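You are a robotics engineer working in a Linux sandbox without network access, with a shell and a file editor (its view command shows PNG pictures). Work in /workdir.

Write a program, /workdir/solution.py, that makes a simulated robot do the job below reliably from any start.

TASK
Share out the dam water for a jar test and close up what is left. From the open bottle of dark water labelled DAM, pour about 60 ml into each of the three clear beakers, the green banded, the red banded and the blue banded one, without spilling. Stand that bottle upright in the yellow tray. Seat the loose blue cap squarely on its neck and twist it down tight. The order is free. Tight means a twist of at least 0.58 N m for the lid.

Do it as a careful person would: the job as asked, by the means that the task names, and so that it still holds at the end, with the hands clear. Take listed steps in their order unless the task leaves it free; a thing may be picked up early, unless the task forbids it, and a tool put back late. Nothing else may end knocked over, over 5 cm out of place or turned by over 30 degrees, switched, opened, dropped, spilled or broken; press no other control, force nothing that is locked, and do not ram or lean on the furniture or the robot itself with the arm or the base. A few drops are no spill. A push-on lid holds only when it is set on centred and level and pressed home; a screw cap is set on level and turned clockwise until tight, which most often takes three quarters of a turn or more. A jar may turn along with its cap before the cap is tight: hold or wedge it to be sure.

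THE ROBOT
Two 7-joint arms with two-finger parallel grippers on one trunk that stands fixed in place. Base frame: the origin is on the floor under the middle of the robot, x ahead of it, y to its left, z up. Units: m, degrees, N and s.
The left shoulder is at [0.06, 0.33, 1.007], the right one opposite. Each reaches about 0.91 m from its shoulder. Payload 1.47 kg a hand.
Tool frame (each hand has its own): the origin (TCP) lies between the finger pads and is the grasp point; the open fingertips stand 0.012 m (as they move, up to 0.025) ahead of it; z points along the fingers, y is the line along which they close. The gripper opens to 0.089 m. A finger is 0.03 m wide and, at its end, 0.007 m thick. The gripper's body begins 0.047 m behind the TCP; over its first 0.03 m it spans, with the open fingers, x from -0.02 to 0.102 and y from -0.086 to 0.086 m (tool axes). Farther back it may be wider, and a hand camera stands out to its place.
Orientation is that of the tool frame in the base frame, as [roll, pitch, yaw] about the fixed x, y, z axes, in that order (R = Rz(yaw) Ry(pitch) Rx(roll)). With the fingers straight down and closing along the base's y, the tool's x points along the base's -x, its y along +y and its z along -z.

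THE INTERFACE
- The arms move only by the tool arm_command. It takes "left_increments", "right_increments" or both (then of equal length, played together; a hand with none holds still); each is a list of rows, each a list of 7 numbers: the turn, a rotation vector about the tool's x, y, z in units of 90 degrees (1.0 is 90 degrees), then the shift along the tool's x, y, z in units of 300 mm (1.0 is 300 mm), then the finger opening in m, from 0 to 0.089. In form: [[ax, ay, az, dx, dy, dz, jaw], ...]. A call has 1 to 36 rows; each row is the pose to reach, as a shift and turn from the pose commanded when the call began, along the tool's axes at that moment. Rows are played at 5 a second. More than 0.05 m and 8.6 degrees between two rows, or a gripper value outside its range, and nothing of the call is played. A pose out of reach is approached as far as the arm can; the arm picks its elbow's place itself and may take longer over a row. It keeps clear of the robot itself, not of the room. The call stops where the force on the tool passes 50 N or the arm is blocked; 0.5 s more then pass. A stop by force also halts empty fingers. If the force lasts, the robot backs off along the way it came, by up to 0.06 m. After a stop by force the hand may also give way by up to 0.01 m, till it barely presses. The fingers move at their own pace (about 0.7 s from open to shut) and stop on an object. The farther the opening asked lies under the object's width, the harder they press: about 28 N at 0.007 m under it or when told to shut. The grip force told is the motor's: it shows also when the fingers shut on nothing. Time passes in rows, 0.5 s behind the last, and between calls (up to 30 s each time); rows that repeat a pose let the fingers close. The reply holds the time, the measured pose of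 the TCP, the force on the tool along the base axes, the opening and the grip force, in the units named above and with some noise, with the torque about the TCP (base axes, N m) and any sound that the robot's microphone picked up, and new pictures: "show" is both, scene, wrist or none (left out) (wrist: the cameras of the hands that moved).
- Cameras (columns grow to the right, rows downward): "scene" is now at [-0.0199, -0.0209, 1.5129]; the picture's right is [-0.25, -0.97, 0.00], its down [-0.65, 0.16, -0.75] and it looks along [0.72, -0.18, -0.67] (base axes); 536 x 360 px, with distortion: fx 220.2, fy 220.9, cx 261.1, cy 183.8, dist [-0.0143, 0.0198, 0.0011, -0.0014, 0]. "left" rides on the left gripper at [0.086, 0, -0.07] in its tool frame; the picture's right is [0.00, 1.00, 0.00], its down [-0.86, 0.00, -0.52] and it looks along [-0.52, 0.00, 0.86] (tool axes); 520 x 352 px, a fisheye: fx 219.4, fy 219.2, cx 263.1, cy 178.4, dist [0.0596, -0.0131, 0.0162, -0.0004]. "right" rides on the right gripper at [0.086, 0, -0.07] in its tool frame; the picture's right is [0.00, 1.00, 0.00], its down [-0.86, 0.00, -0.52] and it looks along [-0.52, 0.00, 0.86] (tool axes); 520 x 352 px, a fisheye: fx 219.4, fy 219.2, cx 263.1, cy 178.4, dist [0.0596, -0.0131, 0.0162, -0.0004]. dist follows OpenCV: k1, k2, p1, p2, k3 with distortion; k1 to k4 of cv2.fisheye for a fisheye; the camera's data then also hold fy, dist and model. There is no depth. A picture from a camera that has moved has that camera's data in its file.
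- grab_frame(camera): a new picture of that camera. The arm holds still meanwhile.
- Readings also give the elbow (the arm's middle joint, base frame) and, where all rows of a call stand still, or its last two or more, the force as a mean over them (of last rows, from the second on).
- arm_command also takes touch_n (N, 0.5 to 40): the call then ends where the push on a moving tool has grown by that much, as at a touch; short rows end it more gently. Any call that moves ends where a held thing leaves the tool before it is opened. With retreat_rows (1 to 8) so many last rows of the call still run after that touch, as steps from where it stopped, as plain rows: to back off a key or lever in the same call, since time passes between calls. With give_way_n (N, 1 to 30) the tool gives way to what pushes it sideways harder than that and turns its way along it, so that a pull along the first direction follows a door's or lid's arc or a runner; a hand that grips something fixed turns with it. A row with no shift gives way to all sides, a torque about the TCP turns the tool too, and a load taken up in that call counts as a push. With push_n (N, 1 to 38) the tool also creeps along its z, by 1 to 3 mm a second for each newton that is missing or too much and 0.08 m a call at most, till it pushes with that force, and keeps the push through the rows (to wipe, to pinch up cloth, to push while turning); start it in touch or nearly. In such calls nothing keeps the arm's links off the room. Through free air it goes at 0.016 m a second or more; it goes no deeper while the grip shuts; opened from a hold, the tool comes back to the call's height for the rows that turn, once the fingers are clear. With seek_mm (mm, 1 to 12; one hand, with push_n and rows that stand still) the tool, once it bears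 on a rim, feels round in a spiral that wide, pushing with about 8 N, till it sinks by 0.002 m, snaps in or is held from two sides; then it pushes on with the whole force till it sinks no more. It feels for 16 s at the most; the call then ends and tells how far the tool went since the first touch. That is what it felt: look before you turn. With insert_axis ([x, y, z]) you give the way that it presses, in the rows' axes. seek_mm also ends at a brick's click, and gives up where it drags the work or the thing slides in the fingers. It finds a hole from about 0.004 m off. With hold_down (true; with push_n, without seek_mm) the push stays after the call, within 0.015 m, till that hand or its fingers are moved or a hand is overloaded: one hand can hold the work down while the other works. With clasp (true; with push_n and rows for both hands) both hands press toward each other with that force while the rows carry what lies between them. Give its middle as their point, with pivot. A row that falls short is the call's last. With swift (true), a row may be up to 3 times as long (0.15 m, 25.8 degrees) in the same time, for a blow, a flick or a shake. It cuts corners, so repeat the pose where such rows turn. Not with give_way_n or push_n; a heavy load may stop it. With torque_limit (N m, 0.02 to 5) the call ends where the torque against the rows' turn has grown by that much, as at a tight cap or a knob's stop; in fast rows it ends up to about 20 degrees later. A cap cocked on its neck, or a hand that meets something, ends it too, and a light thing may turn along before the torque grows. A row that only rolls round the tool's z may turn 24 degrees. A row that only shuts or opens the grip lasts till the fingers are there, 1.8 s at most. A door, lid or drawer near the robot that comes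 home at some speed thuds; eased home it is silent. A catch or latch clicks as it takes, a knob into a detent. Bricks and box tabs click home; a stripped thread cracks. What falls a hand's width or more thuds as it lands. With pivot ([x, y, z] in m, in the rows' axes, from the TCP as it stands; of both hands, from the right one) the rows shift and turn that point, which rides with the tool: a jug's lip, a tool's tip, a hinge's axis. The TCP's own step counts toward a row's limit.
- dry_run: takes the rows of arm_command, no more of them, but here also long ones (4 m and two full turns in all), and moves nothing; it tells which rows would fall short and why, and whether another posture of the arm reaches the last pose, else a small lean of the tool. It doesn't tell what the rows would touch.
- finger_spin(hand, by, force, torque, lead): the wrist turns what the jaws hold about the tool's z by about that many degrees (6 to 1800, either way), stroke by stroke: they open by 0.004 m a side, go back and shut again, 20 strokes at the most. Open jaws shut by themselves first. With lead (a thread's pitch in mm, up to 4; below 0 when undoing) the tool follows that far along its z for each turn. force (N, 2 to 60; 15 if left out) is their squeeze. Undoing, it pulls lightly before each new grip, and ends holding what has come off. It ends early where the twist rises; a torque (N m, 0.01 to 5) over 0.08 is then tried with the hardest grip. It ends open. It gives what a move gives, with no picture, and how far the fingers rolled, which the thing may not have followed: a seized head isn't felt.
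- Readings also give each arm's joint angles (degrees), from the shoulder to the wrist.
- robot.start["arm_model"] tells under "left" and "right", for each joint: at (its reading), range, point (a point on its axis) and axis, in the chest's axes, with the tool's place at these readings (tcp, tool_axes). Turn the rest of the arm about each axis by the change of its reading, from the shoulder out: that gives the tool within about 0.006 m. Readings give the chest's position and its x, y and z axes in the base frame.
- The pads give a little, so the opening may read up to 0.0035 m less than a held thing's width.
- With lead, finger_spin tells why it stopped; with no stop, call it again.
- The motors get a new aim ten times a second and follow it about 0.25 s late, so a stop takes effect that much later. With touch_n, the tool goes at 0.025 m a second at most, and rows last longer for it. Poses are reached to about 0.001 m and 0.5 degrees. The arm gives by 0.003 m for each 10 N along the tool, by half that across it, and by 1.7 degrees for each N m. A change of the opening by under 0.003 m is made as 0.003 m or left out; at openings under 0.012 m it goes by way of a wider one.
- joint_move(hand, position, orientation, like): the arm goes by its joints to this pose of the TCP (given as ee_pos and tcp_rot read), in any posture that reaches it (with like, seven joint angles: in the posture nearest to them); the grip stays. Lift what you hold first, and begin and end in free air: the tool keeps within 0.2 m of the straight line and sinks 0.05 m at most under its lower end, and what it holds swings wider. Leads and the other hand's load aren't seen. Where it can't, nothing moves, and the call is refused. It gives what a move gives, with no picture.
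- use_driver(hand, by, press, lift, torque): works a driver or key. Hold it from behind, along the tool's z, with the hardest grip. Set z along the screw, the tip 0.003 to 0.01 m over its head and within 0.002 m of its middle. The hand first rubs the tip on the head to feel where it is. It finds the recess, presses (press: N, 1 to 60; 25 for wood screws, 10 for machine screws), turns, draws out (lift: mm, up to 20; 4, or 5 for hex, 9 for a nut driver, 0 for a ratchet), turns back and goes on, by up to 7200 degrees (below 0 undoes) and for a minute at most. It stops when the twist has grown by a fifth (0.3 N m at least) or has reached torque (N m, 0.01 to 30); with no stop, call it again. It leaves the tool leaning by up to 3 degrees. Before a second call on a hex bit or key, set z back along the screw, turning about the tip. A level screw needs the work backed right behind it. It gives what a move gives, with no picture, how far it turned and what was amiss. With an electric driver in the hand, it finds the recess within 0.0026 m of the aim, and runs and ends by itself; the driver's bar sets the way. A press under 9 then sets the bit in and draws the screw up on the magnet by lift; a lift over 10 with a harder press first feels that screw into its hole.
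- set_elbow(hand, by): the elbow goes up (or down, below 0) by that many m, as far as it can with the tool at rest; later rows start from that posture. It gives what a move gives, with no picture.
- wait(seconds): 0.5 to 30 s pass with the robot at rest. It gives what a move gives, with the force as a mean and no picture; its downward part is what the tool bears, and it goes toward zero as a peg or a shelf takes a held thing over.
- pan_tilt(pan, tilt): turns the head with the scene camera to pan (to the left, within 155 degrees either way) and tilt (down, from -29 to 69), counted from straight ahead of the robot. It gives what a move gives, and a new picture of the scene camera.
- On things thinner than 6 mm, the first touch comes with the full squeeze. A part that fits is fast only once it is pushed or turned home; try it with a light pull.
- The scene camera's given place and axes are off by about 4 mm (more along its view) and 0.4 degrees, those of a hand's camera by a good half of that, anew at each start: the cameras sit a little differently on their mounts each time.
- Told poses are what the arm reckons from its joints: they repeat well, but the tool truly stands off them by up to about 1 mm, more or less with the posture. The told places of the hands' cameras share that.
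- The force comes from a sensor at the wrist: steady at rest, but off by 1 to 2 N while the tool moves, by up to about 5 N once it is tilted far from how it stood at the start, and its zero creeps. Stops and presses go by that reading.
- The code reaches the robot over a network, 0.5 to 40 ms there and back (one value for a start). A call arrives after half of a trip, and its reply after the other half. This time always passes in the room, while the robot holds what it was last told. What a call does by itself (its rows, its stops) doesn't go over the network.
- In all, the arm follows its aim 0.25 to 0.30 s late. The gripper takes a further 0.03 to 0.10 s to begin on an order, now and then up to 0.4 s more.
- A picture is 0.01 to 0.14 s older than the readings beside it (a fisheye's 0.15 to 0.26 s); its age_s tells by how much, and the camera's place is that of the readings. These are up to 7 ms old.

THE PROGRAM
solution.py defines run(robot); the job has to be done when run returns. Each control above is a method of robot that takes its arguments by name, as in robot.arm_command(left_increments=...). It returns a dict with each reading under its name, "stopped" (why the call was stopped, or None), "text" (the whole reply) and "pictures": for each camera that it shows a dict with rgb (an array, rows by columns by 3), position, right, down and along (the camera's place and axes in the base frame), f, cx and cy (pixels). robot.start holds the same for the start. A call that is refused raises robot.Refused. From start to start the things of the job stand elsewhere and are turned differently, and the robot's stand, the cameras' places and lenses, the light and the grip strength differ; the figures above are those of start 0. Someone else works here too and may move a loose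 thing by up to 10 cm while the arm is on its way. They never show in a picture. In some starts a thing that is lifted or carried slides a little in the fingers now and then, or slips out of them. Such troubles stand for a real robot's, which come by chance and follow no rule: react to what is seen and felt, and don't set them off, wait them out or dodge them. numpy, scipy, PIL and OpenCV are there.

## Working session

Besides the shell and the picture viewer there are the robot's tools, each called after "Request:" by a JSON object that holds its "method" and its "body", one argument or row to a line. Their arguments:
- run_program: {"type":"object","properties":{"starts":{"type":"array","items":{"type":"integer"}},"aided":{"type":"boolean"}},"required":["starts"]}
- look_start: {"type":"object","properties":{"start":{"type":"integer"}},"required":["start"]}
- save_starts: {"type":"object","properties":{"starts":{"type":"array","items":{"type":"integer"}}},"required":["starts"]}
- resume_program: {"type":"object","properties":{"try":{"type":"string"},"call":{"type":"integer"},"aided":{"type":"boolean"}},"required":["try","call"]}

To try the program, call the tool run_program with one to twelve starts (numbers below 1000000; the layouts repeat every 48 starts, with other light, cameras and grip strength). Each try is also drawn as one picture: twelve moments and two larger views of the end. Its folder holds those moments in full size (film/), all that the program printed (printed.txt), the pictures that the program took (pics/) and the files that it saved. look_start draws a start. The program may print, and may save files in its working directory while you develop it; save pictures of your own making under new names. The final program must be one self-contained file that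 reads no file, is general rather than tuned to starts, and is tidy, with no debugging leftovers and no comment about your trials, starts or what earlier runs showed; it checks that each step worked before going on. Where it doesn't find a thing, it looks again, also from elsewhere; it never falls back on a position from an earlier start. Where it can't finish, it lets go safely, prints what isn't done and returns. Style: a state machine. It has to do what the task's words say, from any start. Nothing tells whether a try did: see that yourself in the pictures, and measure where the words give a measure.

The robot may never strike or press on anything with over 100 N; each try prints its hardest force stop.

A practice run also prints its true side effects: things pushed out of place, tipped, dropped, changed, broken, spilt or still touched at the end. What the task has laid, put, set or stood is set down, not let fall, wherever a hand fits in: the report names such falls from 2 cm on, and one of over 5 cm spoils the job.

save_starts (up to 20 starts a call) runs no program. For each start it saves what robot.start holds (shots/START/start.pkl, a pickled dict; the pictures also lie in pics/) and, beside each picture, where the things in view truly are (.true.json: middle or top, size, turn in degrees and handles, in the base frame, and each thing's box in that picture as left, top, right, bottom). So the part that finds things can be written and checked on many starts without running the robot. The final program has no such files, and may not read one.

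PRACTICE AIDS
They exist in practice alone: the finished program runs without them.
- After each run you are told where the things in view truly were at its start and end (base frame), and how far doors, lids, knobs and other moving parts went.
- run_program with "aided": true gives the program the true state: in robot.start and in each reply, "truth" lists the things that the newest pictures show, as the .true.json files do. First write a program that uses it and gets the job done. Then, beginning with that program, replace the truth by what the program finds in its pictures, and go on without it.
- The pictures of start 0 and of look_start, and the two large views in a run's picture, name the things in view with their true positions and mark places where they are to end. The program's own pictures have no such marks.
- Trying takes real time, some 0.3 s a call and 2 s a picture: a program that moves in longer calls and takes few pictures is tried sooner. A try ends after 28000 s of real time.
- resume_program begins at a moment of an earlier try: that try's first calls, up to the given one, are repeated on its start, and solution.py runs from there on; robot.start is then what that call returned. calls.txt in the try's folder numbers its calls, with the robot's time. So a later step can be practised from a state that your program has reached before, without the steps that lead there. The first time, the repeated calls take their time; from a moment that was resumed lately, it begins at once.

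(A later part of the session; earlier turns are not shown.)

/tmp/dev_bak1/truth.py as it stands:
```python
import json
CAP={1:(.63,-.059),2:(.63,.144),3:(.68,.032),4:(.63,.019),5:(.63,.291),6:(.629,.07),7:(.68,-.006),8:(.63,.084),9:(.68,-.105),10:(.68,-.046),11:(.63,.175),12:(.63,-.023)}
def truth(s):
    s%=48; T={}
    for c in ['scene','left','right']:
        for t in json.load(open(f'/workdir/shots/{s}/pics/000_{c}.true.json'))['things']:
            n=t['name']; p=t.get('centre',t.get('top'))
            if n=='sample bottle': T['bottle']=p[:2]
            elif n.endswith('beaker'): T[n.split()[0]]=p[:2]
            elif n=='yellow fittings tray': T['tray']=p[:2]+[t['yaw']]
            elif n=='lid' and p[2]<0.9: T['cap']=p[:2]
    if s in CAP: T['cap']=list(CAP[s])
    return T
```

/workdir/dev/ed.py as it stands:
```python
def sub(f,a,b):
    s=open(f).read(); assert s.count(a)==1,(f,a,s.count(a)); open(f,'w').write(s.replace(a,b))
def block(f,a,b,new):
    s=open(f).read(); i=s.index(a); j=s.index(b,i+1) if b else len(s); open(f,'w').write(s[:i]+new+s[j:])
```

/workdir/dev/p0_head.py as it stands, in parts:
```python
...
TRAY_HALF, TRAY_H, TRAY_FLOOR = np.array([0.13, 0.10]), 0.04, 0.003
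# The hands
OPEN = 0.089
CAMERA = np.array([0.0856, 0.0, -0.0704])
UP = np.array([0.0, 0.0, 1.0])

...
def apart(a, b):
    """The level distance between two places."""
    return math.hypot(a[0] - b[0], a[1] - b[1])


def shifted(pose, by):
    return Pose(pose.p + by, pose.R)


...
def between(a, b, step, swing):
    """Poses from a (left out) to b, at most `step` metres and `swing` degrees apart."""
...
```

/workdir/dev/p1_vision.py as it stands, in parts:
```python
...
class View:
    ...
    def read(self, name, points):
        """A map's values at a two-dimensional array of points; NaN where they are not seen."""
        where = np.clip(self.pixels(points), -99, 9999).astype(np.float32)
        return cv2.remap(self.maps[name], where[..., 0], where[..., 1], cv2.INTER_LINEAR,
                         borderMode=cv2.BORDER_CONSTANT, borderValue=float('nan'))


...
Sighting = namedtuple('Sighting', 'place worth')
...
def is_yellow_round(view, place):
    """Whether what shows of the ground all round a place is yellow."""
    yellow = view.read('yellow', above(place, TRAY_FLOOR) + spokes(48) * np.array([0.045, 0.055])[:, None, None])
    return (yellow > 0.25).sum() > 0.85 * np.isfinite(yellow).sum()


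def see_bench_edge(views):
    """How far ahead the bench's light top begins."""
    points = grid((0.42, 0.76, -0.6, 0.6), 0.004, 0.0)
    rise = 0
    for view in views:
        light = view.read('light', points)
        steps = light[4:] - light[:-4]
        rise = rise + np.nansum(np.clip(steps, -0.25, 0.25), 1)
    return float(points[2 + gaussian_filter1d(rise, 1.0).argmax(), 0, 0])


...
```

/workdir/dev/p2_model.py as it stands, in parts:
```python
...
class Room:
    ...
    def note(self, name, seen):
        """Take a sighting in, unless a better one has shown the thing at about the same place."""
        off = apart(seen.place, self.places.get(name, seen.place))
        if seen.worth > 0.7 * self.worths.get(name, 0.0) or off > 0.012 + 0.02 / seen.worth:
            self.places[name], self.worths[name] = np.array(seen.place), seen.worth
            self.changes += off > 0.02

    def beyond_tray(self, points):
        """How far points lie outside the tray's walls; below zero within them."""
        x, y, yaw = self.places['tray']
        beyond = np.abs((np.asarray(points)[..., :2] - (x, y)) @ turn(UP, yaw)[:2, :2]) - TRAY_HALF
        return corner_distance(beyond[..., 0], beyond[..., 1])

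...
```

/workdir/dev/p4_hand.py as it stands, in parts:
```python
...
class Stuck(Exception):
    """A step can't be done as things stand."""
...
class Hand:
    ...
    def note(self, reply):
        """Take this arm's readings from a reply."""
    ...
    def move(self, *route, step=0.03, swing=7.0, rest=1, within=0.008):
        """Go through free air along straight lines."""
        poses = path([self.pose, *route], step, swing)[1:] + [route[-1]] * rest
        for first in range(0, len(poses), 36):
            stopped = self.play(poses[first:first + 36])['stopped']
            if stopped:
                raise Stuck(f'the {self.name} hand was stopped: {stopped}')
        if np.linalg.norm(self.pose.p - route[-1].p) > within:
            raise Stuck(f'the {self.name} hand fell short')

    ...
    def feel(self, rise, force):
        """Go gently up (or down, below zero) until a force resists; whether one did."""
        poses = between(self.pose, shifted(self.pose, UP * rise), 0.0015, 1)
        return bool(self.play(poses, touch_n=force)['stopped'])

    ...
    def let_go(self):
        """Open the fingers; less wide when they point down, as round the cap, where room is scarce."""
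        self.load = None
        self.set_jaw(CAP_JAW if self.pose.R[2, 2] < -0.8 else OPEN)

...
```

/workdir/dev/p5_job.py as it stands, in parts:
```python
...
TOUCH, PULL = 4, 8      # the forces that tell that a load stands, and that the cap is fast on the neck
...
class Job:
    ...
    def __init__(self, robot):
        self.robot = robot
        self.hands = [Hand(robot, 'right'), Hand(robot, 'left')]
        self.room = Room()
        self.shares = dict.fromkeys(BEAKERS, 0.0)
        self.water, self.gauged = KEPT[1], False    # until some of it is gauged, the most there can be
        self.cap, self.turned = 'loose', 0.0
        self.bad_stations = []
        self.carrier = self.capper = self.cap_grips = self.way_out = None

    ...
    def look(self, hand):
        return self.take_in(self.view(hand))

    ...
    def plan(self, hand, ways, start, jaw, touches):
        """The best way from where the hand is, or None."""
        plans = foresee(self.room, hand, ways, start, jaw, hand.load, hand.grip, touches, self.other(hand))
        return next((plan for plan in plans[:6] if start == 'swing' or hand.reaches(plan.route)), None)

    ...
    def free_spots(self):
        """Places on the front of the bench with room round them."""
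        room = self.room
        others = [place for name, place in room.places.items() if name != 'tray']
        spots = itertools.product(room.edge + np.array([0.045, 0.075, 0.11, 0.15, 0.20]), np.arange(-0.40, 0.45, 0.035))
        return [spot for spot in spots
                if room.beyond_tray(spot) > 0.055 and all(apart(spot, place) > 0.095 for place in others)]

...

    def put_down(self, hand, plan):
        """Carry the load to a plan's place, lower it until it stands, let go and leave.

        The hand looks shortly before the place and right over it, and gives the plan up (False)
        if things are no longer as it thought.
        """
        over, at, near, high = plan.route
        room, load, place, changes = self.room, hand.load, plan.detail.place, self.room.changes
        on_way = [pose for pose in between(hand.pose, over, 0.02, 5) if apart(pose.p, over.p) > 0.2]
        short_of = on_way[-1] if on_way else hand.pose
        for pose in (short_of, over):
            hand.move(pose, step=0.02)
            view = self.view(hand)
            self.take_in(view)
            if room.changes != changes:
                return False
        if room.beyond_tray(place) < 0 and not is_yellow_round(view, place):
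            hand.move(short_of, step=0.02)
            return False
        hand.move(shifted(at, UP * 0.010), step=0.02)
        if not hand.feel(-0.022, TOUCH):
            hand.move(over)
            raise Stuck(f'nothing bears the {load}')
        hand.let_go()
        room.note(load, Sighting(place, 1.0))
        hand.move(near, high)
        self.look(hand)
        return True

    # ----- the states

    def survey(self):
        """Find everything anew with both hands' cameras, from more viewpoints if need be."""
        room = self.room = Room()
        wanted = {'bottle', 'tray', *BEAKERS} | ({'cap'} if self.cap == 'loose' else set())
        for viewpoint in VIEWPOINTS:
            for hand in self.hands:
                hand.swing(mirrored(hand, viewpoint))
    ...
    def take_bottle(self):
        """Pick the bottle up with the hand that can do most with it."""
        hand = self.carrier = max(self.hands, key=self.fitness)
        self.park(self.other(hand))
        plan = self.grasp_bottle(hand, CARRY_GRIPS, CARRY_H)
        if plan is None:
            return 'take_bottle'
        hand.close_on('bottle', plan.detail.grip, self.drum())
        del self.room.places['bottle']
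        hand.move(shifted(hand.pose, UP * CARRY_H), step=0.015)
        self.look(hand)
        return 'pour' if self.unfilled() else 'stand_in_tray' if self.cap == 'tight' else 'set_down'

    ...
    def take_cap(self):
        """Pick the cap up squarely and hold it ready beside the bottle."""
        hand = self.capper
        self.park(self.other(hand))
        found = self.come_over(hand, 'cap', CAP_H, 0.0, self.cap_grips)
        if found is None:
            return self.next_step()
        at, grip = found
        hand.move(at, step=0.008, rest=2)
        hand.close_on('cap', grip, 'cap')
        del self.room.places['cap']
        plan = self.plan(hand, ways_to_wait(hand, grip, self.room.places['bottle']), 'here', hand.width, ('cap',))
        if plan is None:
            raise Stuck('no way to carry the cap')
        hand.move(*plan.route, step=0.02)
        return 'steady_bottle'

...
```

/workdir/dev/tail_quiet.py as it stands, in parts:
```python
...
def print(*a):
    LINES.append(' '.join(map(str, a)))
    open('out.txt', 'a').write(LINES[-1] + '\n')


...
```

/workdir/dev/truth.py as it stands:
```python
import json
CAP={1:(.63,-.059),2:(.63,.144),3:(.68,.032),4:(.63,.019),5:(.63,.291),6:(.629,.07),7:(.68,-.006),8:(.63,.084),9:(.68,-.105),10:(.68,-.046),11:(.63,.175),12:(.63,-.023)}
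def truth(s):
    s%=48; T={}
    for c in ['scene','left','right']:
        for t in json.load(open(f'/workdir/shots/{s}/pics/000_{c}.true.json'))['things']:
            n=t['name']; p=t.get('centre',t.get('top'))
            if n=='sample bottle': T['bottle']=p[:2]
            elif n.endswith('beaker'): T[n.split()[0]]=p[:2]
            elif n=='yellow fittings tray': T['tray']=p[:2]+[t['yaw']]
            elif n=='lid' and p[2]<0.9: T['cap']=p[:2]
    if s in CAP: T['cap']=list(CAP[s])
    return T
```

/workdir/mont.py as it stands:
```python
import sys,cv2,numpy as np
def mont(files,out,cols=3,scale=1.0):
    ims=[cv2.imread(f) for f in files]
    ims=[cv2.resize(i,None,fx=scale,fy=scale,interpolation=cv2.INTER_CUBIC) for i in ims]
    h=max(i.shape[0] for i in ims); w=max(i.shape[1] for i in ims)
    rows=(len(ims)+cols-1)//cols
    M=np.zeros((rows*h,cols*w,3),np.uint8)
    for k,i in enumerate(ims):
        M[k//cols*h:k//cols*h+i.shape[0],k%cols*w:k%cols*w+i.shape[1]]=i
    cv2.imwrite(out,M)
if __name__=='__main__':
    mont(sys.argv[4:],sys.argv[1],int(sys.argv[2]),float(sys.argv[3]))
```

```bash
cd /workdir/dev && cat mock.py mall.sh mkdev.sh tail_log.py tail_quiet.py ed.py
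```

```text
"""Offline mock: kinematics by the program's own model, perception from the truth."""
import sys,pickle,time,io,contextlib,json,os
os.environ['OMP_NUM_THREADS']='1'; os.environ['OPENBLAS_NUM_THREADS']='1'
from truth import truth
for f in ('p0_head.py','p1_vision.py','p2_model.py','p3_ways.py','p4_hand.py','p5_job.py'):
    exec(compile(open('/workdir/dev/'+f).read(),f,'exec'))
def layout(s,rng=None):
    T={k:np.array(v,float) for k,v in truth(s).items()}
    S=pickle.load(open(f'/workdir/shots/{s%48}/start.pkl','rb'))
    E=json.load(open('/workdir/dev/edges.json'))[str(s%48)]
    T['cap']=np.array(E['cap']); edge=E['edge']
    if rng is not None:
        for _ in range(200):
            n=rng.choice(['bottle','cap','green','red','blue']); a=rng.uniform(0,6.28); p=T[n]+rng.uniform(.04,.1)*heading(math.degrees(a))[:2]
            R=Room(); R.places=T
            if edge+.04<p[0]<edge+.27 and R.beyond_tray(p)>.05 and all(apart(p,T[k])>.085 for k in T if k not in(n,'tray')):
                T[n]=p; break
    return S,T,edge
class Refused(Exception): pass
class Mock:
    Refused=Refused
    def __init__(s,S,T,edge):
        s.start=S; s.T=T; s.edge=edge; s.t=0; s.log=[]; s.water=255.; s.sh=dict.fromkeys(BEAKERS,0.)
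        ch=Pose(np.array(S['chest position']),np.eye(3))
        s.m={h:ArmModel(S['arm_model'][h],ch) for h in('left','right')}
        for m in s.m.values(): m.high[3]=math.radians(181); m.low[3]=math.radians(24)
        s.q={h:np.radians(S[h+'_joint angles']) for h in s.m}; s.w=dict.fromkeys(s.m,OPEN); s.job=None
    def pose(s,h):
        t=s.m[h].links(s.q[h][None])[0]; return Pose(t.p[0],t.R[0])
    def reply(s,stopped=None,text=''):
        r={'stopped':stopped,'text':text,'t':s.t}
        for i,h in enumerate(('right','left')):
            p=s.pose(h); r[h+'_ee_pos']=p.p.tolist(); r[h+'_tcp_rot']=Rotation.from_matrix(p.R).as_euler('xyz',degrees=True).tolist()
            r[h+'_joint angles']=np.degrees(s.q[h]).tolist(); r[h+'_width']=s.w[h]
            r[h+'_mean force']=[0,0,-(s.water*.00981+.25) if s.job.hands[i].load=='bottle' else 0]; r[h+'_moment']=[0,0,s.t]; r[h+'_ft_force']=[0,0,0]
        return r
    def goto(s,h,pose):
        for p in between(s.pose(h),pose,.03,8): s.q[h]=s.m[h].follow(s.q[h][None],stacked([p]),4)[0][0][...]
    def arm_command(s,touch_n=None,**kw):
        h='left' if 'left_increments' in kw else 'right'; rows=kw[h+'_increments']; b=s.pose(h); assert 1<=len(rows)<=36
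        hand=s.job.hands[h=='left']; s.t+=.5; last=np.zeros(6)
        for r in rows:
            d=np.array(r[:6])-last; last=np.array(r[:6]); assert np.linalg.norm(d[3:])*.3<.05
            s.goto(h,Pose(b.p+b.R@np.array(r[3:6])*.3,b.R@Rotation.from_rotvec(np.array(r[:3])*math.pi/2).as_matrix())); s.t+=.2
            s.w[h]=.058 if abs(r[6]-.045)<1e-6 else .0415 if r[6]<.03 else r[6]
            if hand.load and touch_n:
                hand.pose=s.pose(h); f=hand.frame_for(hand.grip).p
                onb=hand.load=='cap' and 'bottle' in s.T and apart(f,s.T['bottle'])<.01
                if f[2]<BENCH+(SEATED_H if onb else .002):
                    if onb: s.T.pop('cap',None)
                    else: s.T[hand.load]=f[:2]
                    return s.reply('touch')
        return s.reply()
    def dry_run(s,**kw): return {'text':'every row is in reach'}
    def joint_move(s,hand,position,orientation,like):
        g=Pose(np.array(position),Rotation.from_euler('xyz',orientation,degrees=True).as_matrix())
        s.q[hand]=s.m[hand].follow(np.radians(like)[None],stacked([g]),6)[0][0]; s.t+=4; return s.reply()
    def set_elbow(s,hand,by):
        m=s.m[hand]; g=stacked([s.pose(hand)]); q=s.q[hand]; z=lambda q:m.links(q[None])[1][0,3,2]; q0=q
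        for _ in range(300):
            tool,points,axes=m.links(q[None]); J=np.concatenate([np.cross(axes,tool.p[:,None]-points),axes],2)[0].T
            n=np.linalg.svd(J)[2][-1]*.03; c=[m.follow(np.clip(q+k*n,m.low,m.high)[None],g,3) for k in(1,-1)]
            c=[a[0] for a,miss in c if miss[0]<1e-3 and z(a[0])>z(q)+1e-5]
            if not c: break
            q=max(c,key=z)
        print('   elbow',hand,np.degrees(q0).round(),np.degrees(q).round())
        s.q[hand]=q; s.t+=2; return s.reply()
    def grab_frame(s,camera): return {'pictures':{camera:{}}}
    def wait(s,seconds):
        s.t+=seconds; hand=s.job.carrier
        if hand and hand.load=='bottle':
            F=hand.frame_for(hand.grip); x=s.water-kept_at(math.degrees(math.acos(min(1,F.R[2,2])))); b=min(BEAKERS,key=lambda b:apart(s.T[b],F.p+F.R[:,2]*MOUTH_H))
            if x>0: p=max(x-4,0)/1.2; s.sh[b]+=p; s.water-=p
        return s.reply()
    def finger_spin(s,**kw): s.t+=26; return {**s.reply(text='fingers rolled: 240.0\nstrokes: 4\nstopped: the twist at the wrist rose to the torque asked for'),'fingers rolled':240.}
class MJob(Job):
    def view(s,hand): hand.pic=None; return hand
    def take_in(s,view):
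        held=[h.load for h in s.hands]; seen={}
        for n,p in s.robot.T.items():
            if n in held and not(n=='bottle' and n in s.room.places): continue
            seen[n]=Sighting(p,2.); s.room.note(n,seen[n])
        return seen
    def plan(s,hand,ways,start,jaw,touches):
        p=Job.plan(s,hand,ways,start,jaw,touches)
        if start=='here':
            d=p and p.detail
            print('   plan',hand.name,touches,None if p is None else round(p.worth,2),
              (d.beaker,round(d.yaw),round(d.towards-d.yaw),d.lift) if isinstance(d,Spout) else (np.round(d.place,3),round(math.degrees(math.asin(-d.grip.R[2,2]*.99999)))) if d else '')
            if p: s.robot.log.append((round(float(p.worth),1),touches[0],hand.name))
        return p
    def check_grip(s,*a,**k): return False
def see_held(*a): return np.zeros(3)
def is_yellow_round(*a): return True
def View(pic,balls): return None
def main(seed,disturb,verbose):
    global see_water,see_tray,see_bench_edge
    S,T,edge=layout(seed,np.random.default_rng(seed) if disturb else None); r=Mock(S,T,edge)
    see_bench_edge=lambda v:edge; see_tray=lambda v,b,l:Sighting(T['tray'],.8)
    def see_water(view,place): return r.sh[min(BEAKERS,key=lambda b:apart(T[b],place))]
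    j=r.job=MJob(r); t0=time.time(); buf=io.StringIO()
    with contextlib.redirect_stdout(buf): j.run()
    out=buf.getvalue()
    if verbose: print({k:np.round(v,3).tolist() for k,v in T.items()}); print(out)
    L=out.split('\n'); st=[l for l in L if l and not l.startswith(' ')]
    print(seed,st[-1][:40],'takes',st.count('take_bottle'),'rec',st.count('recover'),'cap',j.capper and j.capper.name,'sim %.0f cpu %.0f'%(r.t,time.time()-t0),'worst',sorted(r.log)[:2],flush=True)
if __name__=='__main__':
    a=sys.argv[1:]; d='-d' in a; v='-v' in a
    for s in [int(x) for x in a if x[0]!='-']: main(s,d,v)
#!/bin/bash
cd /workdir/dev; python3 mock.py $1 $(seq 0 2 47) > /tmp/ma.txt 2>&1 & python3 mock.py $1 $(seq 1 2 47) > /tmp/mb.txt 2>&1; wait
cat /tmp/ma.txt /tmp/mb.txt | sort -n > /tmp/mock_all.txt; grep -c "Done" /tmp/mock_all.txt; awk '!/Done. takes [23] rec 0/ || /\[\(-([5-9]|[1-9][0-9])\./' /tmp/mock_all.txt | cut -c1-150; echo takes3: $(grep "takes 3" /tmp/mock_all.txt | cut -d' ' -f1)
#!/bin/bash
cd /workdir/dev; cat p0_head.py p1_vision.py p2_model.py p3_ways.py p4_hand.py p5_job.py "$@" > /workdir/solution.py; python3 -m pyflakes /workdir/solution.py 2>/dev/null; wc -l /workdir/solution.py


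_see_water, _count = see_water, itertools.count()


def see_water(view, place):
    import pickle
    seen = _see_water(view, place)
    pickle.dump((view.pic, place, seen, JOB[0].carrier.balls()), open(f'gauge_{next(_count):02d}.pkl', 'wb'))
    return seen


JOB = []


class _Logged:
    def __init__(self, robot):
        self._robot, self._n = robot, 0

    def __getattr__(self, name):
        attr = getattr(self._robot, name)
        if name in ('start', 'Refused'):
            return attr

        def call(**kw):
            import sys
            self._n += 1
            stack, f = [], sys._getframe(1)
            while f and len(stack) < 5:
                stack.append(f.f_code.co_name); f = f.f_back
            try:
                reply = attr(**kw)
            except Exception as e:
                open('log.txt', 'a').write(f'{self._n} {name} {stack} REFUSED {e}\n'); raise
            text = reply.get('text', '')
            odd = [l for l in text.split('\n') if not l.startswith(('left_', 'right_', 't:', 'chest', 'head', 'truth'))]
            hands = {k: np.round(v, 4).tolist() for k, v in reply.items() if k.endswith(("tcp_rot", 'ee_pos', 'ft_force', 'width', 'angles', 'moment'))}
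            pics = ''
            open('log.txt', 'a').write(f'{self._n} {name} {"<".join(stack)} t={reply.get("t")} {odd}\n    {hands}\n')
            return reply
        return call


_init = Job.__init__


def _new_init(self, robot):
    _init(self, _Logged(robot))
    JOB.append(self)


Job.__init__ = _new_init


_print, LINES = print, []


def print(*a):
    LINES.append(' '.join(map(str, a)))
    open('out.txt', 'a').write(LINES[-1] + '\n')


_note = Room.note


def note(self, name, seen):
    before, old = self.changes, self.places.get(name)
    _note(self, name, seen)
    if self.changes != before:
        print(f'  MOVED {name} {1000 * apart(old, seen.place):.0f} w{seen.worth:.1f} call {JOB[0].robot._n}')


Room.note = note
_spin, _play = Hand.spin, Hand.play


def spin(self, by, **k):
    r = _spin(self, by, **k)
    print(f'  spun {r[0]:.0f}')
    return r


def play(self, poses, **k):
    r = _play(self, poses, **k)
    if 'push_n' in k:
        print(f'  {"seek" if "seek_mm" in k else "push"} {self.load_height() * 1000:.0f}')
    return r


Hand.spin, Hand.play = spin, play


def run(robot):
    try:
        Job(robot).run()
    finally:
        text = '|'.join(l.strip() for l in LINES)
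        for a, b in (('the ', ''), (' beaker has', ''), (' ml', ''), ('cap bears a twist of ', ''), (' N m', 'Nm'), ('_bottle', 'B'), ('pour|', '')):
            text = text.replace(a, b)
        _print(text)
def sub(f,a,b):
    s=open(f).read(); assert s.count(a)==1,(f,a,s.count(a)); open(f,'w').write(s.replace(a,b))
def block(f,a,b,new):
    s=open(f).read(); i=s.index(a); j=s.index(b,i+1) if b else len(s); open(f,'w').write(s[:i]+new+s[j:])
```

```bash
cd /workdir/dev && python3 - <<'E'
from ed import *
sub('p2_model.py','''    def beyond_tray(self, points):''','''    def forget(self, name):
        """Strike a thing that has been picked up."""
        del self.places[name], self.worths[name]

    def beyond_tray(self, points):''')
sub('p5_job.py',"del self.room.places['bottle']","self.room.forget('bottle')")
sub('p5_job.py',"del self.room.places['cap']","self.room.forget('cap')")
sub('mock.py',"seen[n]=Sighting(p,2.)","seen[n]=Sighting(p,np.random.uniform(1,8))")
E
ls /workdir /workdir/runs* | head -80; cat t_look.py t_false.py lg.py
```

```text
/workdir:
dev
lay.py
mont.py
pics
runs
shots
solution.py
start0

/workdir/runs:
002_start1
005_start0
006_start0
007_start0
008_start0
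009_start1
009_start10
009_start11
009_start12
009_start2
009_start3
009_start4
009_start5
009_start6
009_start7
009_start8
009_start9
010_start0
011_start1
011_start2
011_start3
011_start5
012_start3
013_start3
014_start3
015_start1
015_start3
015_start7
016_start13
016_start41
016_start43
017_start2
017_start4
017_start9
018_start13
018_start39
019_start39
020_start1006
020_start1019
020_start1032
020_start1047
020_start1053
020_start1068
020_start1081
020_start1094
from lib import *
from t_held import rows
def looks(run):
    files=[f for f in sorted(glob.glob(run+'/pics/*.png')) if '/000_' not in f]
    L=[l for l in open(run+'/log.txt') if 'grab_frame' in l]
    return [(int(l.split()[0]),f,st,last) for f,l,(st,last) in zip(files,L,rows(run))]
if __name__=='__main__':
    run,a,b=sys.argv[1],int(sys.argv[2]),int(sys.argv[3]); s=int(run.split('start')[-1].rstrip('/')); edge=json.load(open('edges.json'))[str(s%48)]['edge']; box=(edge,edge+WORK_DEPTH,-.8,.8)
    known={k:np.array(v) for k,v in truth(s%48).items()}
    for n,f,st,last in looks(run):
        if not a<=n<=b: continue
        h='left' if 'left' in f[-9:] else 'right'; p=load(f); v=View(p,own_balls(p,last[h+'_width']))
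        seen=see_beakers(v,box,known); seen.update({k:see_blue(v,box,k) for k in BLUE_DRUMS}); t,fit=see_tray([v],box)
        print(n,f[-14:],st[:40],{k:(*s.place.round(3).tolist(),round(s.worth,1)) for k,s in seen.items() if s},'tray',t,round(fit,2))
"""all logged looks: sightings far from where things can have been"""
from lib import *
from t_look import looks
for run in sys.argv[1:]:
    s=int(run.split('start')[-1].rstrip('/')); E=json.load(open('edges.json'))[str(s%48)]; edge=E['edge']; box=(edge,edge+WORK_DEPTH,-.8,.8)
    known={k:np.array(v) for k,v in truth(s%48).items()}; known['cap']=np.array(E['cap']); LK=looks(run)
    spots=[known['bottle']]; L=open(run+'/log.txt').read().split('\n'); closed=10**9
    for a,b in zip(L,L[1:]):
        if 'let_go<put_down' in a: d=eval(b); spots+=[np.array(d[h+'_ee_pos'][:2]) for h in('left','right')]
        if 'let_go<seat_cap' in a: closed=min(closed,int(a.split()[0]))
    err={}
    for n,f,st,last in LK:
        if 'view' not in st or 'fill' in st: continue
        h='left' if 'left' in f[-9:] else 'right'; p=load(f); w=last[h+'_width']; v=View(p,own_balls(p,w,'cap' if w<.05 else 'bottle' if w<.06 else None,CAP_GRIPS[0][0] if w<.05 else CARRY_GRIPS[0][0]))
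        seen=see_beakers(v,box,known); seen['tray']=see_tray([v],box,.62)
        if not .05<w<.06: seen['bottle']=see_blue(v,box,'closed' if n>closed else 'bottle',known)
        if n<closed and min(last['left_width'],last['right_width'])>.05: seen['cap']=see_blue(v,box,'cap',known)
        for k,x in seen.items():
            if not x: continue
            e=min(apart(x.place,q) for q in (spots if k=='bottle' else [known[k]])); err.setdefault(k,[]).append(e)
            if e>(.025 if k=='tray' else .012): print('  ',n,f[-14:],st[13:50],k,x.place.round(3),'off %.0f worth %.1f'%(e*1e3,x.worth))
    print(run[-12:],{k:(len(e),round(np.median(e)*1e3,1)) for k,e in err.items()},flush=True)
import sys,re
run,a,b=sys.argv[1],int(sys.argv[2]),int(sys.argv[3]); keys=sys.argv[4:] or ['ee_pos']
L=open(run+'/log.txt').read().split('\n'); i=0
while i<len(L)-1:
    l=L[i]; n=int(l.split()[0]); d={}
    if L[i+1].startswith('    '): d=eval(L[i+1]); i+=1
    i+=1
    if a<=n<=b:
        l=re.sub(r'"(left|right) joints allow[^"]*"(, )?','',l).replace('arm_command ','').replace('<attempt','').replace('<run','').replace('play<','')
        print(l[:190],*[f'{k[0]}:{v}' for k,v in d.items() if any(k.endswith(x) for x in keys)])
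```

```bash
cd /workdir/dev && cat ../runs/020_start1068/out.txt | tr '\n' '|'; echo; python3 t_false.py ../runs/020_start* 2>&1 | cut -c1-170
```

```text
survey|take_bottle|pour|  the red beaker has 13 ml|  the red beaker has 66 ml|pour|  the green beaker has 41 ml|  the green beaker has 64 ml|pour|  MOVED tray 43 w1.2 call 60|pour|  MOVED tray 34 w1.3 call 64|pour|  the blue beaker has 43 ml|  the blue beaker has 57 ml|pour|set_down|take_cap|steady_bottle|seat_cap|  push 124|tighten|  spun 248|  spun 1|  the cap bears a twist of 0.74 N m|leave_bottle|take_bottle|stand_in_tray|stand_in_tray|survey|  MOVED bottle 27 w2.9 call 186|Done.|
20_start1006 {'blue': (8, np.float64(2.8)), 'green': (8, np.float64(3.3)), 'red': (7, np.float64(4.6)), 'tray': (2, np.float64(7.1)), 'bottle': (7, np.float64(2.0)), 'cap
20_start1019 {'red': (5, np.float64(2.1)), 'blue': (5, np.float64(3.3)), 'green': (3, np.float64(3.0)), 'bottle': (7, np.float64(1.6)), 'cap': (3, np.float64(2.6)), 'tray
   54 s/067_left.png look<put_down<set_down red [ 0.791 -0.303] off 12 worth 0.7
20_start1032 {'red': (5, np.float64(7.4)), 'blue': (7, np.float64(9.4)), 'green': (9, np.float64(8.1)), 'bottle': (7, np.float64(7.1)), 'cap': (2, np.float64(7.5)), 'tray
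   92 /113_right.png look<put_down<set_down bottle [ 0.609 -0.226] off 17 worth 3.8
20_start1047 {'blue': (6, np.float64(3.0)), 'red': (6, np.float64(2.5)), 'green': (5, np.float64(3.4)), 'tray': (3, np.float64(6.3)), 'bottle': (7, np.float64(2.3)), 'cap
20_start1053 {'blue': (6, np.float64(2.1)), 'green': (10, np.float64(5.0)), 'red': (2, np.float64(2.4)), 'tray': (5, np.float64(9.1)), 'bottle': (7, np.float64(4.4)), 'ca
   3 /004_right.png survey<attempt<run bottle [0.728 0.045] off 13 worth 1.1
   60 /075_right.png look<still_there<pour tray [0.67 0.28 0.  ] off 49 worth 1.2
   95 /117_right.png look<plan_approach<come_over bottle [ 0.595 -0.341] off 13 worth 1.4
   162 s/192_left.png grasp_bottle<take_bottle<attempt green [ 0.706 -0.186] off 12 worth 2.1
   185 /217_right.png survey<attempt<run bottle [0.668 0.273] off 32 worth 1.2
20_start1068 {'red': (14, np.float64(5.7)), 'blue': (17, np.float64(5.7)), 'green': (27, np.float64(7.1)), 'tray': (8, np.float64(15.3)), 'bottle': (20, np.float64(7.1)),
20_start1081 {'red': (6, np.float64(4.7)), 'green': (9, np.float64(4.7)), 'blue': (9, np.float64(3.9)), 'bottle': (7, np.float64(2.7)), 'tray': (3, np.float64(5.1)), 'cap
20_start1094 {'red': (3, np.float64(2.0)), 'green': (10, np.float64(4.9)), 'bottle': (7, np.float64(2.0)), 'blue': (7, np.float64(3.0)), 'tray': (11, np.float64(7.3)), 'c
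```

```bash
cd /workdir/dev && python3 -c "
from truth import truth
print(truth(1068%48))"; ls ../runs/020_start1068/pics | sed -n '70,82p'; python3 /workdir/mont.py /tmp/m.png 2 1.3 ../runs/020_start1068/pics/075_right.png ../runs/020_start1068/pics/217_right.png ../runs/020_start1068/pics/003_right.png ../runs/020_start1068/pics/004_right.png 2>&1 | tail -1; ls ../runs/020_start1068/pics | head -8
```

```text
{'bottle': [0.72, 0.034], 'green': [0.698, -0.195], 'red': [0.581, -0.447], 'blue': [0.588, -0.16], 'tray': [0.648, 0.236, -93.0], 'cap': [0.63, -0.023]}
149_right.png
154_right.json
154_right.png
160_right.json
160_right.png
162_right.json
162_right.png
185_left.json
185_left.png
188_left.json
188_left.png
190_left.json
190_left.png

000_left.json
000_left.png
000_right.json
000_right.png
000_scene.json
000_scene.png
004_right.json
004_right.png
```

```bash
cd /workdir/dev && cat /workdir/mont.py; R=../runs/020_start1068/pics; ls $R/*.png | xargs -n1 basename | tr '\n' ' '; python3 /workdir/mont.py /tmp/m.png 2 1.3 $R/075_right.png $R/217_right.png $R/004_right.png $R/005_left.png
```

```text
import sys,cv2,numpy as np
def mont(files,out,cols=3,scale=1.0):
    ims=[cv2.imread(f) for f in files]
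    ims=[cv2.resize(i,None,fx=scale,fy=scale,interpolation=cv2.INTER_CUBIC) for i in ims]
    h=max(i.shape[0] for i in ims); w=max(i.shape[1] for i in ims)
    rows=(len(ims)+cols-1)//cols
    M=np.zeros((rows*h,cols*w,3),np.uint8)
    for k,i in enumerate(ims):
        M[k//cols*h:k//cols*h+i.shape[0],k%cols*w:k%cols*w+i.shape[1]]=i
    cv2.imwrite(out,M)
if __name__=='__main__':
    mont(sys.argv[4:],sys.argv[1],int(sys.argv[2]),float(sys.argv[3]))
000_left.png 000_right.png 000_scene.png 004_right.png 005_left.png 009_right.png 012_right.png 014_right.png 017_right.png 019_right.png 021_right.png 028_right.png 037_right.png 044_right.png 052_right.png 061_right.png 068_right.png 075_right.png 079_right.png 084_right.png 093_right.png 100_right.png 106_right.png 108_right.png 114_right.png 117_right.png 121_right.png 123_right.png 128_right.png 134_left.png 137_left.png 139_left.png 142_left.png 146_right.png 149_right.png 154_right.png 160_right.png 162_right.png 185_left.png 188_left.png 190_left.png 192_left.png 194_left.png 197_left.png 200_left.png 202_left.png 206_left.png 209_left.png 214_left.png 217_right.png 218_left.png 
```

View /tmp/m.png

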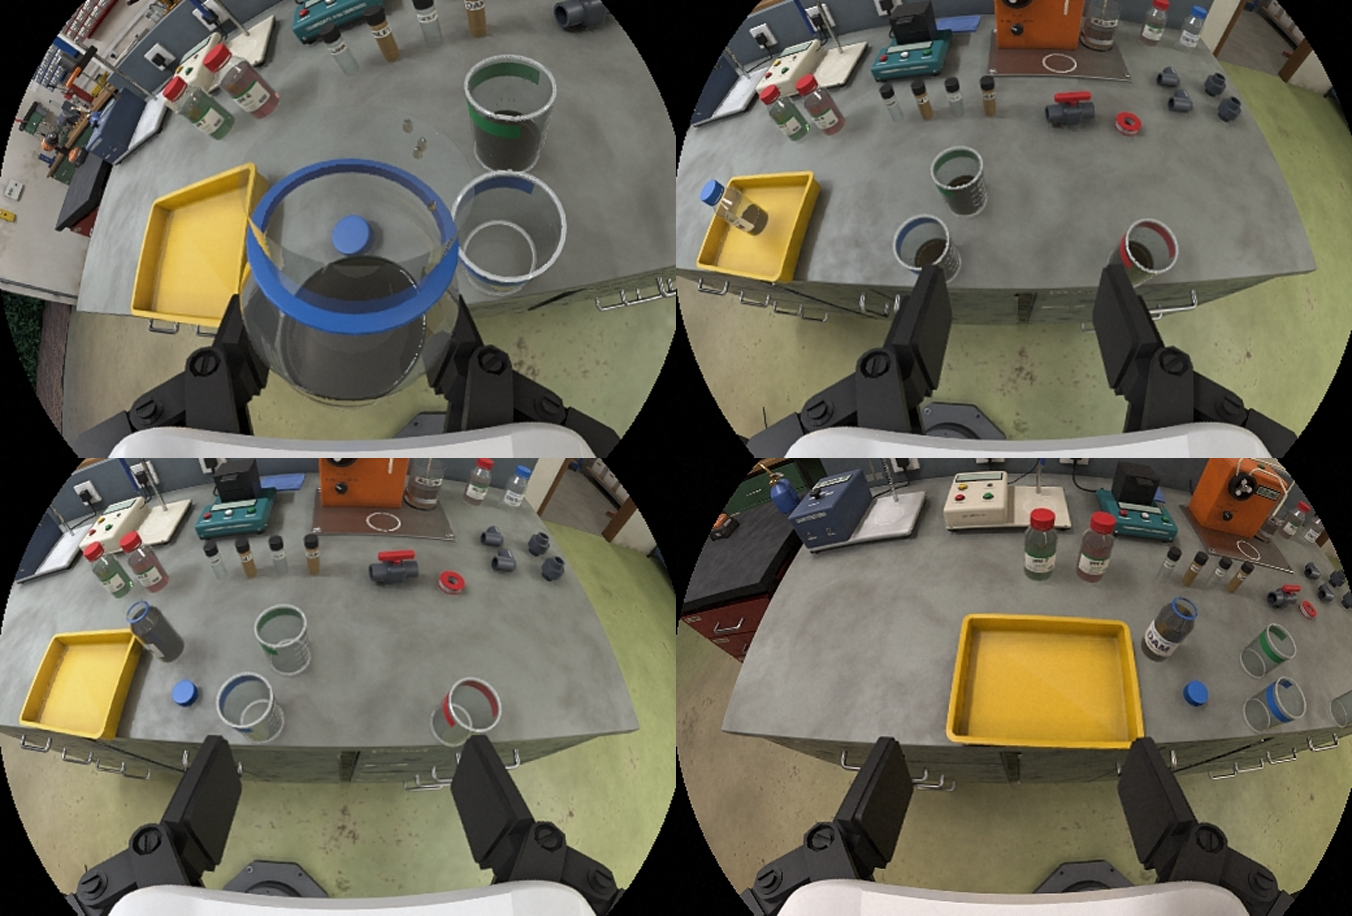

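```bash
cd /workdir/dev && python3 - <<'E'
from ed import *
sub('p2_model.py','off > 0.012 + 0.02 / seen.worth:','off > 0.012 + 0.06 / seen.worth ** 2:')
E
time ./mall.sh; ./mkdev.sh tail_log.py tail_quiet.py
```

```text
48
13 Done. takes 2 rec 0 cap right sim 313 cpu 8 worst [(-7.7, 'bottle', 'left'), (-2.7, 'cap', 'left')]
32 Done. takes 2 rec 0 cap left sim 281 cpu 6 worst [(-5.7, 'bottle', 'left'), (-2.9, 'cap', 'left')]
36 Done. takes 2 rec 0 cap left sim 289 cpu 6 worst [(-6.0, 'bottle', 'right'), (-3.2, 'cap', 'left')]
39 Done. takes 2 rec 0 cap right sim 280 cpu 6 worst [(-10.1, 'bottle', 'right'), (-4.6, 'cap', 'right')]
41 Done. takes 2 rec 0 cap left sim 292 cpu 6 worst [(-9.0, 'bottle', 'right'), (-6.2, 'bottle', 'right')]
43 Done. takes 2 rec 0 cap right sim 279 cpu 6 worst [(-8.6, 'bottle', 'right'), (-4.7, 'cap', 'right')]
takes3: 6 11 24 27 33
1632 /workdir/solution.py
real	2m56.503s
user	5m44.710s
sys	0m0.557s
```

Request:
{"method": "run_program", "body": {
  "starts": [1014],
  "aided": true
}}

```text
start 1014: the program ran to its end; ended at 388 s after 234 calls; force stops 0; side effects: none; picture: runs/021_start1014/film.png
truly, at the start (base frame, m): sample bottle middle [0.827, 0.062, 0.946], turned -41.0 degrees; green banded beaker middle [0.837, -0.169, 0.925], turned -129.0 degrees; red banded beaker middle [0.763, -0.293, 0.925], turned -154.0 degrees; blue banded beaker middle [0.72, 0.005, 0.925], turned -180.0 degrees; yellow fittings tray top [0.709, 0.27, 0.883], turned 0.0 degrees
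truly, at the end (base frame, m): sample bottle middle [0.64, 0.09, 0.946], turned -23.0 degrees; green banded beaker middle [0.837, -0.169, 0.925], turned -129.0 degrees; red banded beaker middle [0.763, -0.293, 0.925], turned -154.0 degrees; blue banded beaker middle [0.72, 0.005, 0.925], turned -179.0 degrees; yellow fittings tray top [0.709, 0.27, 0.883], turned 0.0 degrees
truly, parts that move: electrode arm slides from 0 (shut) to 90 (open) mm: 0.1 at the start, 0.1 to 0.1 on the way, 0.1 at the end; acidity meter read button slides from 0 (shut) to 3 (open) mm: -0 at the start, -0 to -0 on the way, -0 at the end; turbidity meter power button slides from 0 (shut) to 3 (open) mm: -0 at the start, -0 to -0 on the way, -0 at the end; turbidity meter zero button slides from 0 (shut) to 3 (open) mm: -0 at the start, -0 to -0 on the way, -0 at the end; ball valve handle turns from 0 (shut) to 90 (open) degrees: -0 at the start, -0 to -0 on the way, -0 at the end; elbows drawer slides from 0 (shut) to 368 (open) mm: 0 at the start, 0 to 0 on the way, 0 at the end; turbidity meter read button slides from 0 (shut) to 3 (open) mm: -0 at the start, -0 to -0 on the way, -0 at the end; pump rollers turns from 0 (shut) to 360 (open) degrees: -0 at the start, -0 to -0 on the way, -0 at the end
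survey|takeB|blue 15|blue 54|blue 59|set_down|takeB|red 41|red 56|green 42|green 60|set_down|take_cap|steadyB|seat_cap|push 123|tighten|spun 230|spun 1|0.76Nm|leaveB|takeB|stand_in_tray|stand_in_tray|stand_in_tray|stand_in_tray|stand_in_tray|stand_in_tray|give_up|recover|Not done: bottle is not in tray
```

```bash
cd /workdir/dev && R=../runs/021_start1014; python3 lg.py $R 196 222 | cut -c1-230;  ls $R/pics/*.png | xargs -n1 basename | tail -18 | tr '\n' ' '
```

```text
196 move<put_down<stand_in_tray t=336.0 [] l:[0.7144, 0.2726, 1.0476] r:[0.3799, -0.5799, 1.2002]
197 grab_frame picture<view<put_down<stand_in_tray t=None ['taken']
198 move<put_down<stand_in_tray t=339.3 [] l:[0.6816, 0.063, 1.0467] r:[0.3797, -0.5799, 1.2002]
199 dry_run reaches<<genexpr><plan<stand_in_tray t=None ['every row is in reach']
200 move<put_down<stand_in_tray t=340.4 [] l:[0.682, 0.0635, 1.047] r:[0.3798, -0.58, 1.2001]
201 grab_frame picture<view<put_down<stand_in_tray t=None ['taken']
202 move<put_down<stand_in_tray t=343.7 [] l:[0.7135, 0.2727, 1.0463] r:[0.3799, -0.5799, 1.2002]
203 grab_frame picture<view<put_down<stand_in_tray t=None ['taken']
204 move<put_down<stand_in_tray t=347.0 [] l:[0.6815, 0.0631, 1.0456] r:[0.3798, -0.58, 1.2002]
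205 dry_run reaches<<genexpr><plan<stand_in_tray t=None ['every row is in reach']
206 move<put_down<stand_in_tray t=348.1 [] l:[0.6815, 0.0634, 1.0458] r:[0.3798, -0.5799, 1.2002]
207 grab_frame picture<view<put_down<stand_in_tray t=None ['taken']
208 move<put_down<stand_in_tray t=351.5 [] l:[0.715, 0.2725, 1.0486] r:[0.3799, -0.58, 1.2001]
209 grab_frame picture<view<put_down<stand_in_tray t=None ['taken']
210 move<put_down<stand_in_tray t=354.8 [] l:[0.6808, 0.0625, 1.0436] r:[0.3798, -0.58, 1.2001]
211 dry_run reaches<<genexpr><plan<stand_in_tray t=None ['every row is in reach']
212 move<put_down<stand_in_tray t=355.9 [] l:[0.6808, 0.0626, 1.0438] r:[0.3797, -0.58, 1.2001]
213 grab_frame picture<view<put_down<stand_in_tray t=None ['taken']
214 move<put_down<stand_in_tray t=359.2 [] l:[0.7153, 0.2728, 1.0475] r:[0.3799, -0.5799, 1.2001]
215 grab_frame picture<view<put_down<stand_in_tray t=None ['taken']
216 move<put_down<stand_in_tray t=362.5 [] l:[0.6809, 0.0621, 1.0436] r:[0.3797, -0.58, 1.2002]
217 dry_run reaches<<genexpr><plan<stand_in_tray t=None ['every row is in reach']
218 move<put_down<stand_in_tray t=363.6 [] l:[0.681, 0.0623, 1.0433] r:[0.3798, -0.5799, 1.2001]
219 grab_frame picture<view<put_down<stand_in_tray t=None ['taken']
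220 move<put_down<stand_in_tray t=366.9 [] l:[0.7145, 0.273, 1.0469] r:[0.3799, -0.5799, 1.2002]
221 grab_frame picture<view<put_down<stand_in_tray t=None ['taken']
222 move<put_down<stand_in_tray t=370.2 [] l:[0.6818, 0.0614, 1.0446] r:[0.3798, -0.58, 1.2002]
215_left.png 218_left.png 220_left.png 223_left.png 225_left.png 229_left.png 232_left.png 236_left.png 238_left.png 242_left.png 244_left.png 249_left.png 251_left.png 255_left.png 257_left.png 262_left.png 265_left.png 270_left.png 
```

```bash
cd /workdir/dev && R=../runs/021_start1014/pics; python3 /workdir/mont.py /tmp/m.png 2 1.3 $R/255_left.png $R/257_left.png ../runs/020_start1068/pics/206_left.png ../runs/020_start1068/pics/202_left.png
```

```text
(no output)
```

View /tmp/m.png

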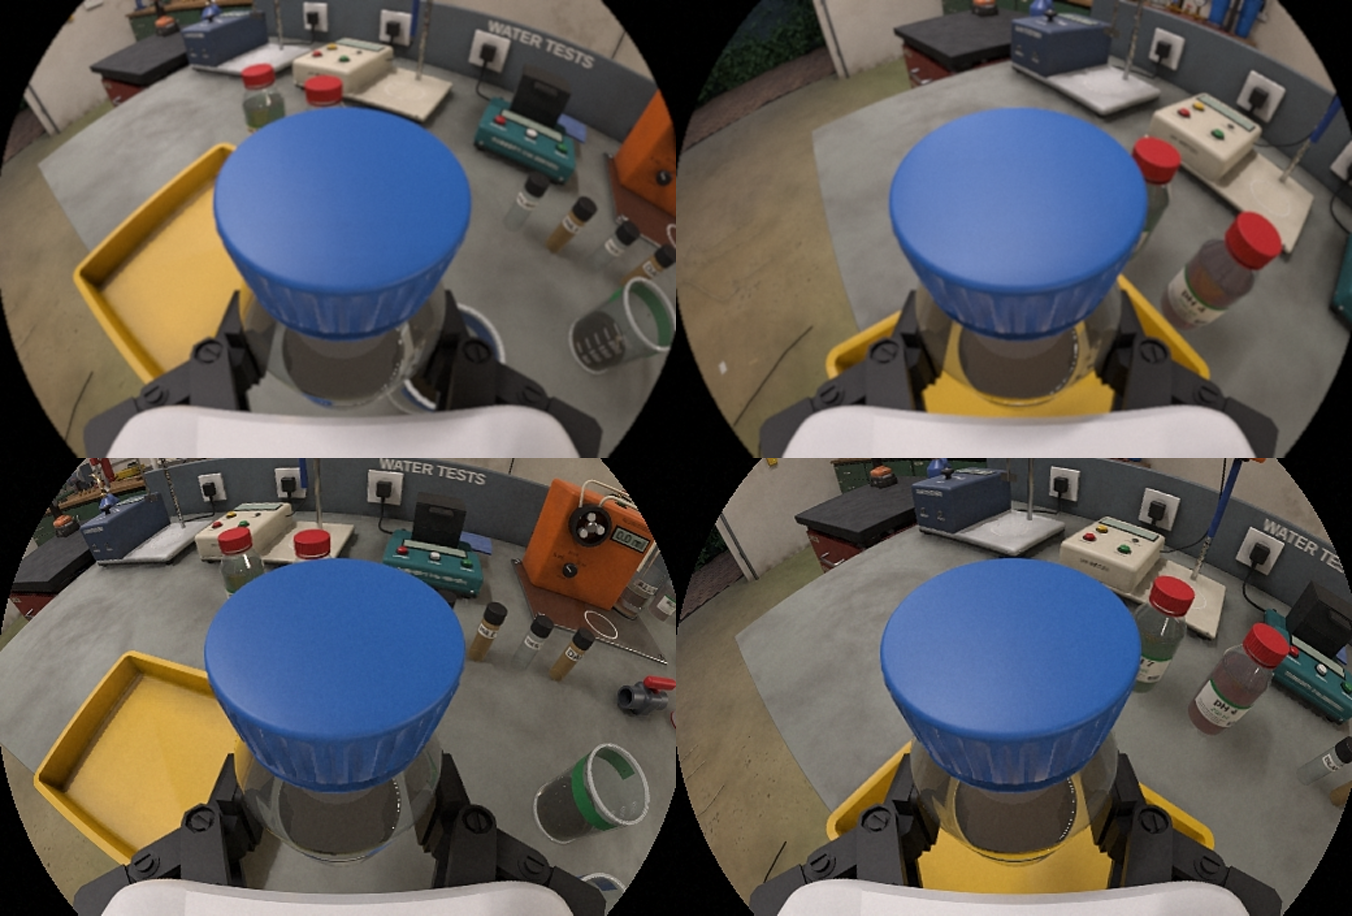

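```bash
cd /workdir/dev && python3 - <<'E'
from ed import *
block('p1_vision.py','def is_yellow_round','def see_bench_edge','')
block('p5_job.py','    def put_down(self, hand, plan):','    # ----- the states','''    def put_down(self, hand, plan):
        """Carry the load to a plan's place, lower it by touch until it stands, let go and leave.

        The hand looks shortly before the place and right over it, and gives the plan up (False)
        if things are no longer as it thought.
        """
        over, at, near, high = plan.route
        load, place, changes = hand.load, plan.detail.place, self.room.changes
        on_way = [pose for pose in between(hand.pose, over, 0.02, 5) if apart(pose.p, over.p) > 0.2]
        for pose in (*on_way[-1:], over):
            hand.move(pose, step=0.02)
            self.look(hand)
            if self.room.changes != changes:
                return False
        hand.move(shifted(at, UP * (TRAY_H + 0.006)), step=0.02)
        if not hand.feel(-TRAY_H - 0.018, TOUCH) or hand.pose.p[2] > at.p[2] + 0.010:
            self.bad_spots.append(place)
            hand.move(over)
            raise Stuck(f'the {load} finds no footing')
        hand.let_go()
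        self.room.note(load, Sighting(place, 1.0))
        hand.move(near, high)
        self.look(hand)
        return True

''')
s=open('p5_job.py').read().replace('bad_stations','bad_spots'); open('p5_job.py','w').write(s)
sub('p5_job.py',"others = [place for name, place in room.places.items() if name != 'tray']","others = [place for name, place in room.places.items() if name != 'tray'] + self.bad_spots")
sub('p5_job.py','"""Places on the front of the bench with room round them."""','"""Places on the front of the bench with room round them, away from where a step has failed."""')
sub('p4_hand.py',"poses = between(self.pose, shifted(self.pose, UP * rise), 0.0015, 1)","poses = between(self.pose, shifted(self.pose, UP * rise), max(0.0015, abs(rise) / MOST_ROWS), 1)")
sub('p4_hand.py',"for first in range(0, len(poses), 36):","for first in range(0, len(poses), MOST_ROWS):")
sub('p4_hand.py',"poses[first:first + 36]","poses[first:first + MOST_ROWS]")
sub('p0_head.py',"OPEN = 0.089\n","OPEN = 0.089\nMOST_ROWS = 36\n")
sub('mock.py',"def is_yellow_round(*a): return True\n","")
E
python3 mock.py 6 20 39; ./mkdev.sh tail_log.py tail_quiet.py; sed -n 178,192p ../runs/021_start1014/calls.txt; python3 lg.py ../runs/021_start1014 183 192 | cut -c1-120
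```

```text
6 Done. takes 3 rec 0 cap right sim 313 cpu 10 worst [(-4.4, 'bottle', 'right'), (-3.2, 'bottle', 'left')]
20 Done. takes 2 rec 0 cap right sim 289 cpu 7 worst [(-3.5, 'bottle', 'right'), (-2.6, 'green', 'right')]
39 Done. takes 2 rec 0 cap right sim 287 cpu 7 worst [(-10.1, 'bottle', 'right'), (-4.6, 'cap', 'right')]
1623 /workdir/solution.py
178 312.3 s grab_frame
179 314.4 s arm_command
180 314.4 s grab_frame
181 316.5 s arm_command
182 316.5 s grab_frame
183 318.4 s arm_command
184 318.5 s grab_frame
185 320.7 s arm_command
186 320.7 s grab_frame
187 321.2 s dry_run
188 325.0 s arm_command
189 325.0 s grab_frame
190 328.3 s arm_command
191 328.3 s grab_frame
192 331.6 s arm_command
183 set_jaw<close_on<take_bottle t=318.4 [] l:[0.6394, -0.2224, 0.9418] r:[0.3798, -0.5799, 1.2002]
184 grab_frame picture<close_on<take_bottle t=None ['taken']
185 move<take_bottle t=320.7 [] l:[0.6385, -0.2222, 1.0472] r:[0.3798, -0.58, 1.2002]
186 grab_frame picture<view<look<take_bottle t=None ['taken']
187 dry_run reaches<<genexpr><plan<stand_in_tray t=None ['every row is in reach']
188 move<put_down<stand_in_tray t=325.0 [] l:[0.683, 0.0629, 1.0465] r:[0.3798, -0.5799, 1.2001]
189 grab_frame picture<view<put_down<stand_in_tray t=None ['taken']
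190 move<put_down<stand_in_tray t=328.3 [] l:[0.7146, 0.2721, 1.0477] r:[0.3799, -0.5799, 1.2002]
191 grab_frame picture<view<put_down<stand_in_tray t=None ['taken']
192 move<put_down<stand_in_tray t=331.6 [] l:[0.6824, 0.0641, 1.0472] r:[0.3798, -0.58, 1.2002]
```

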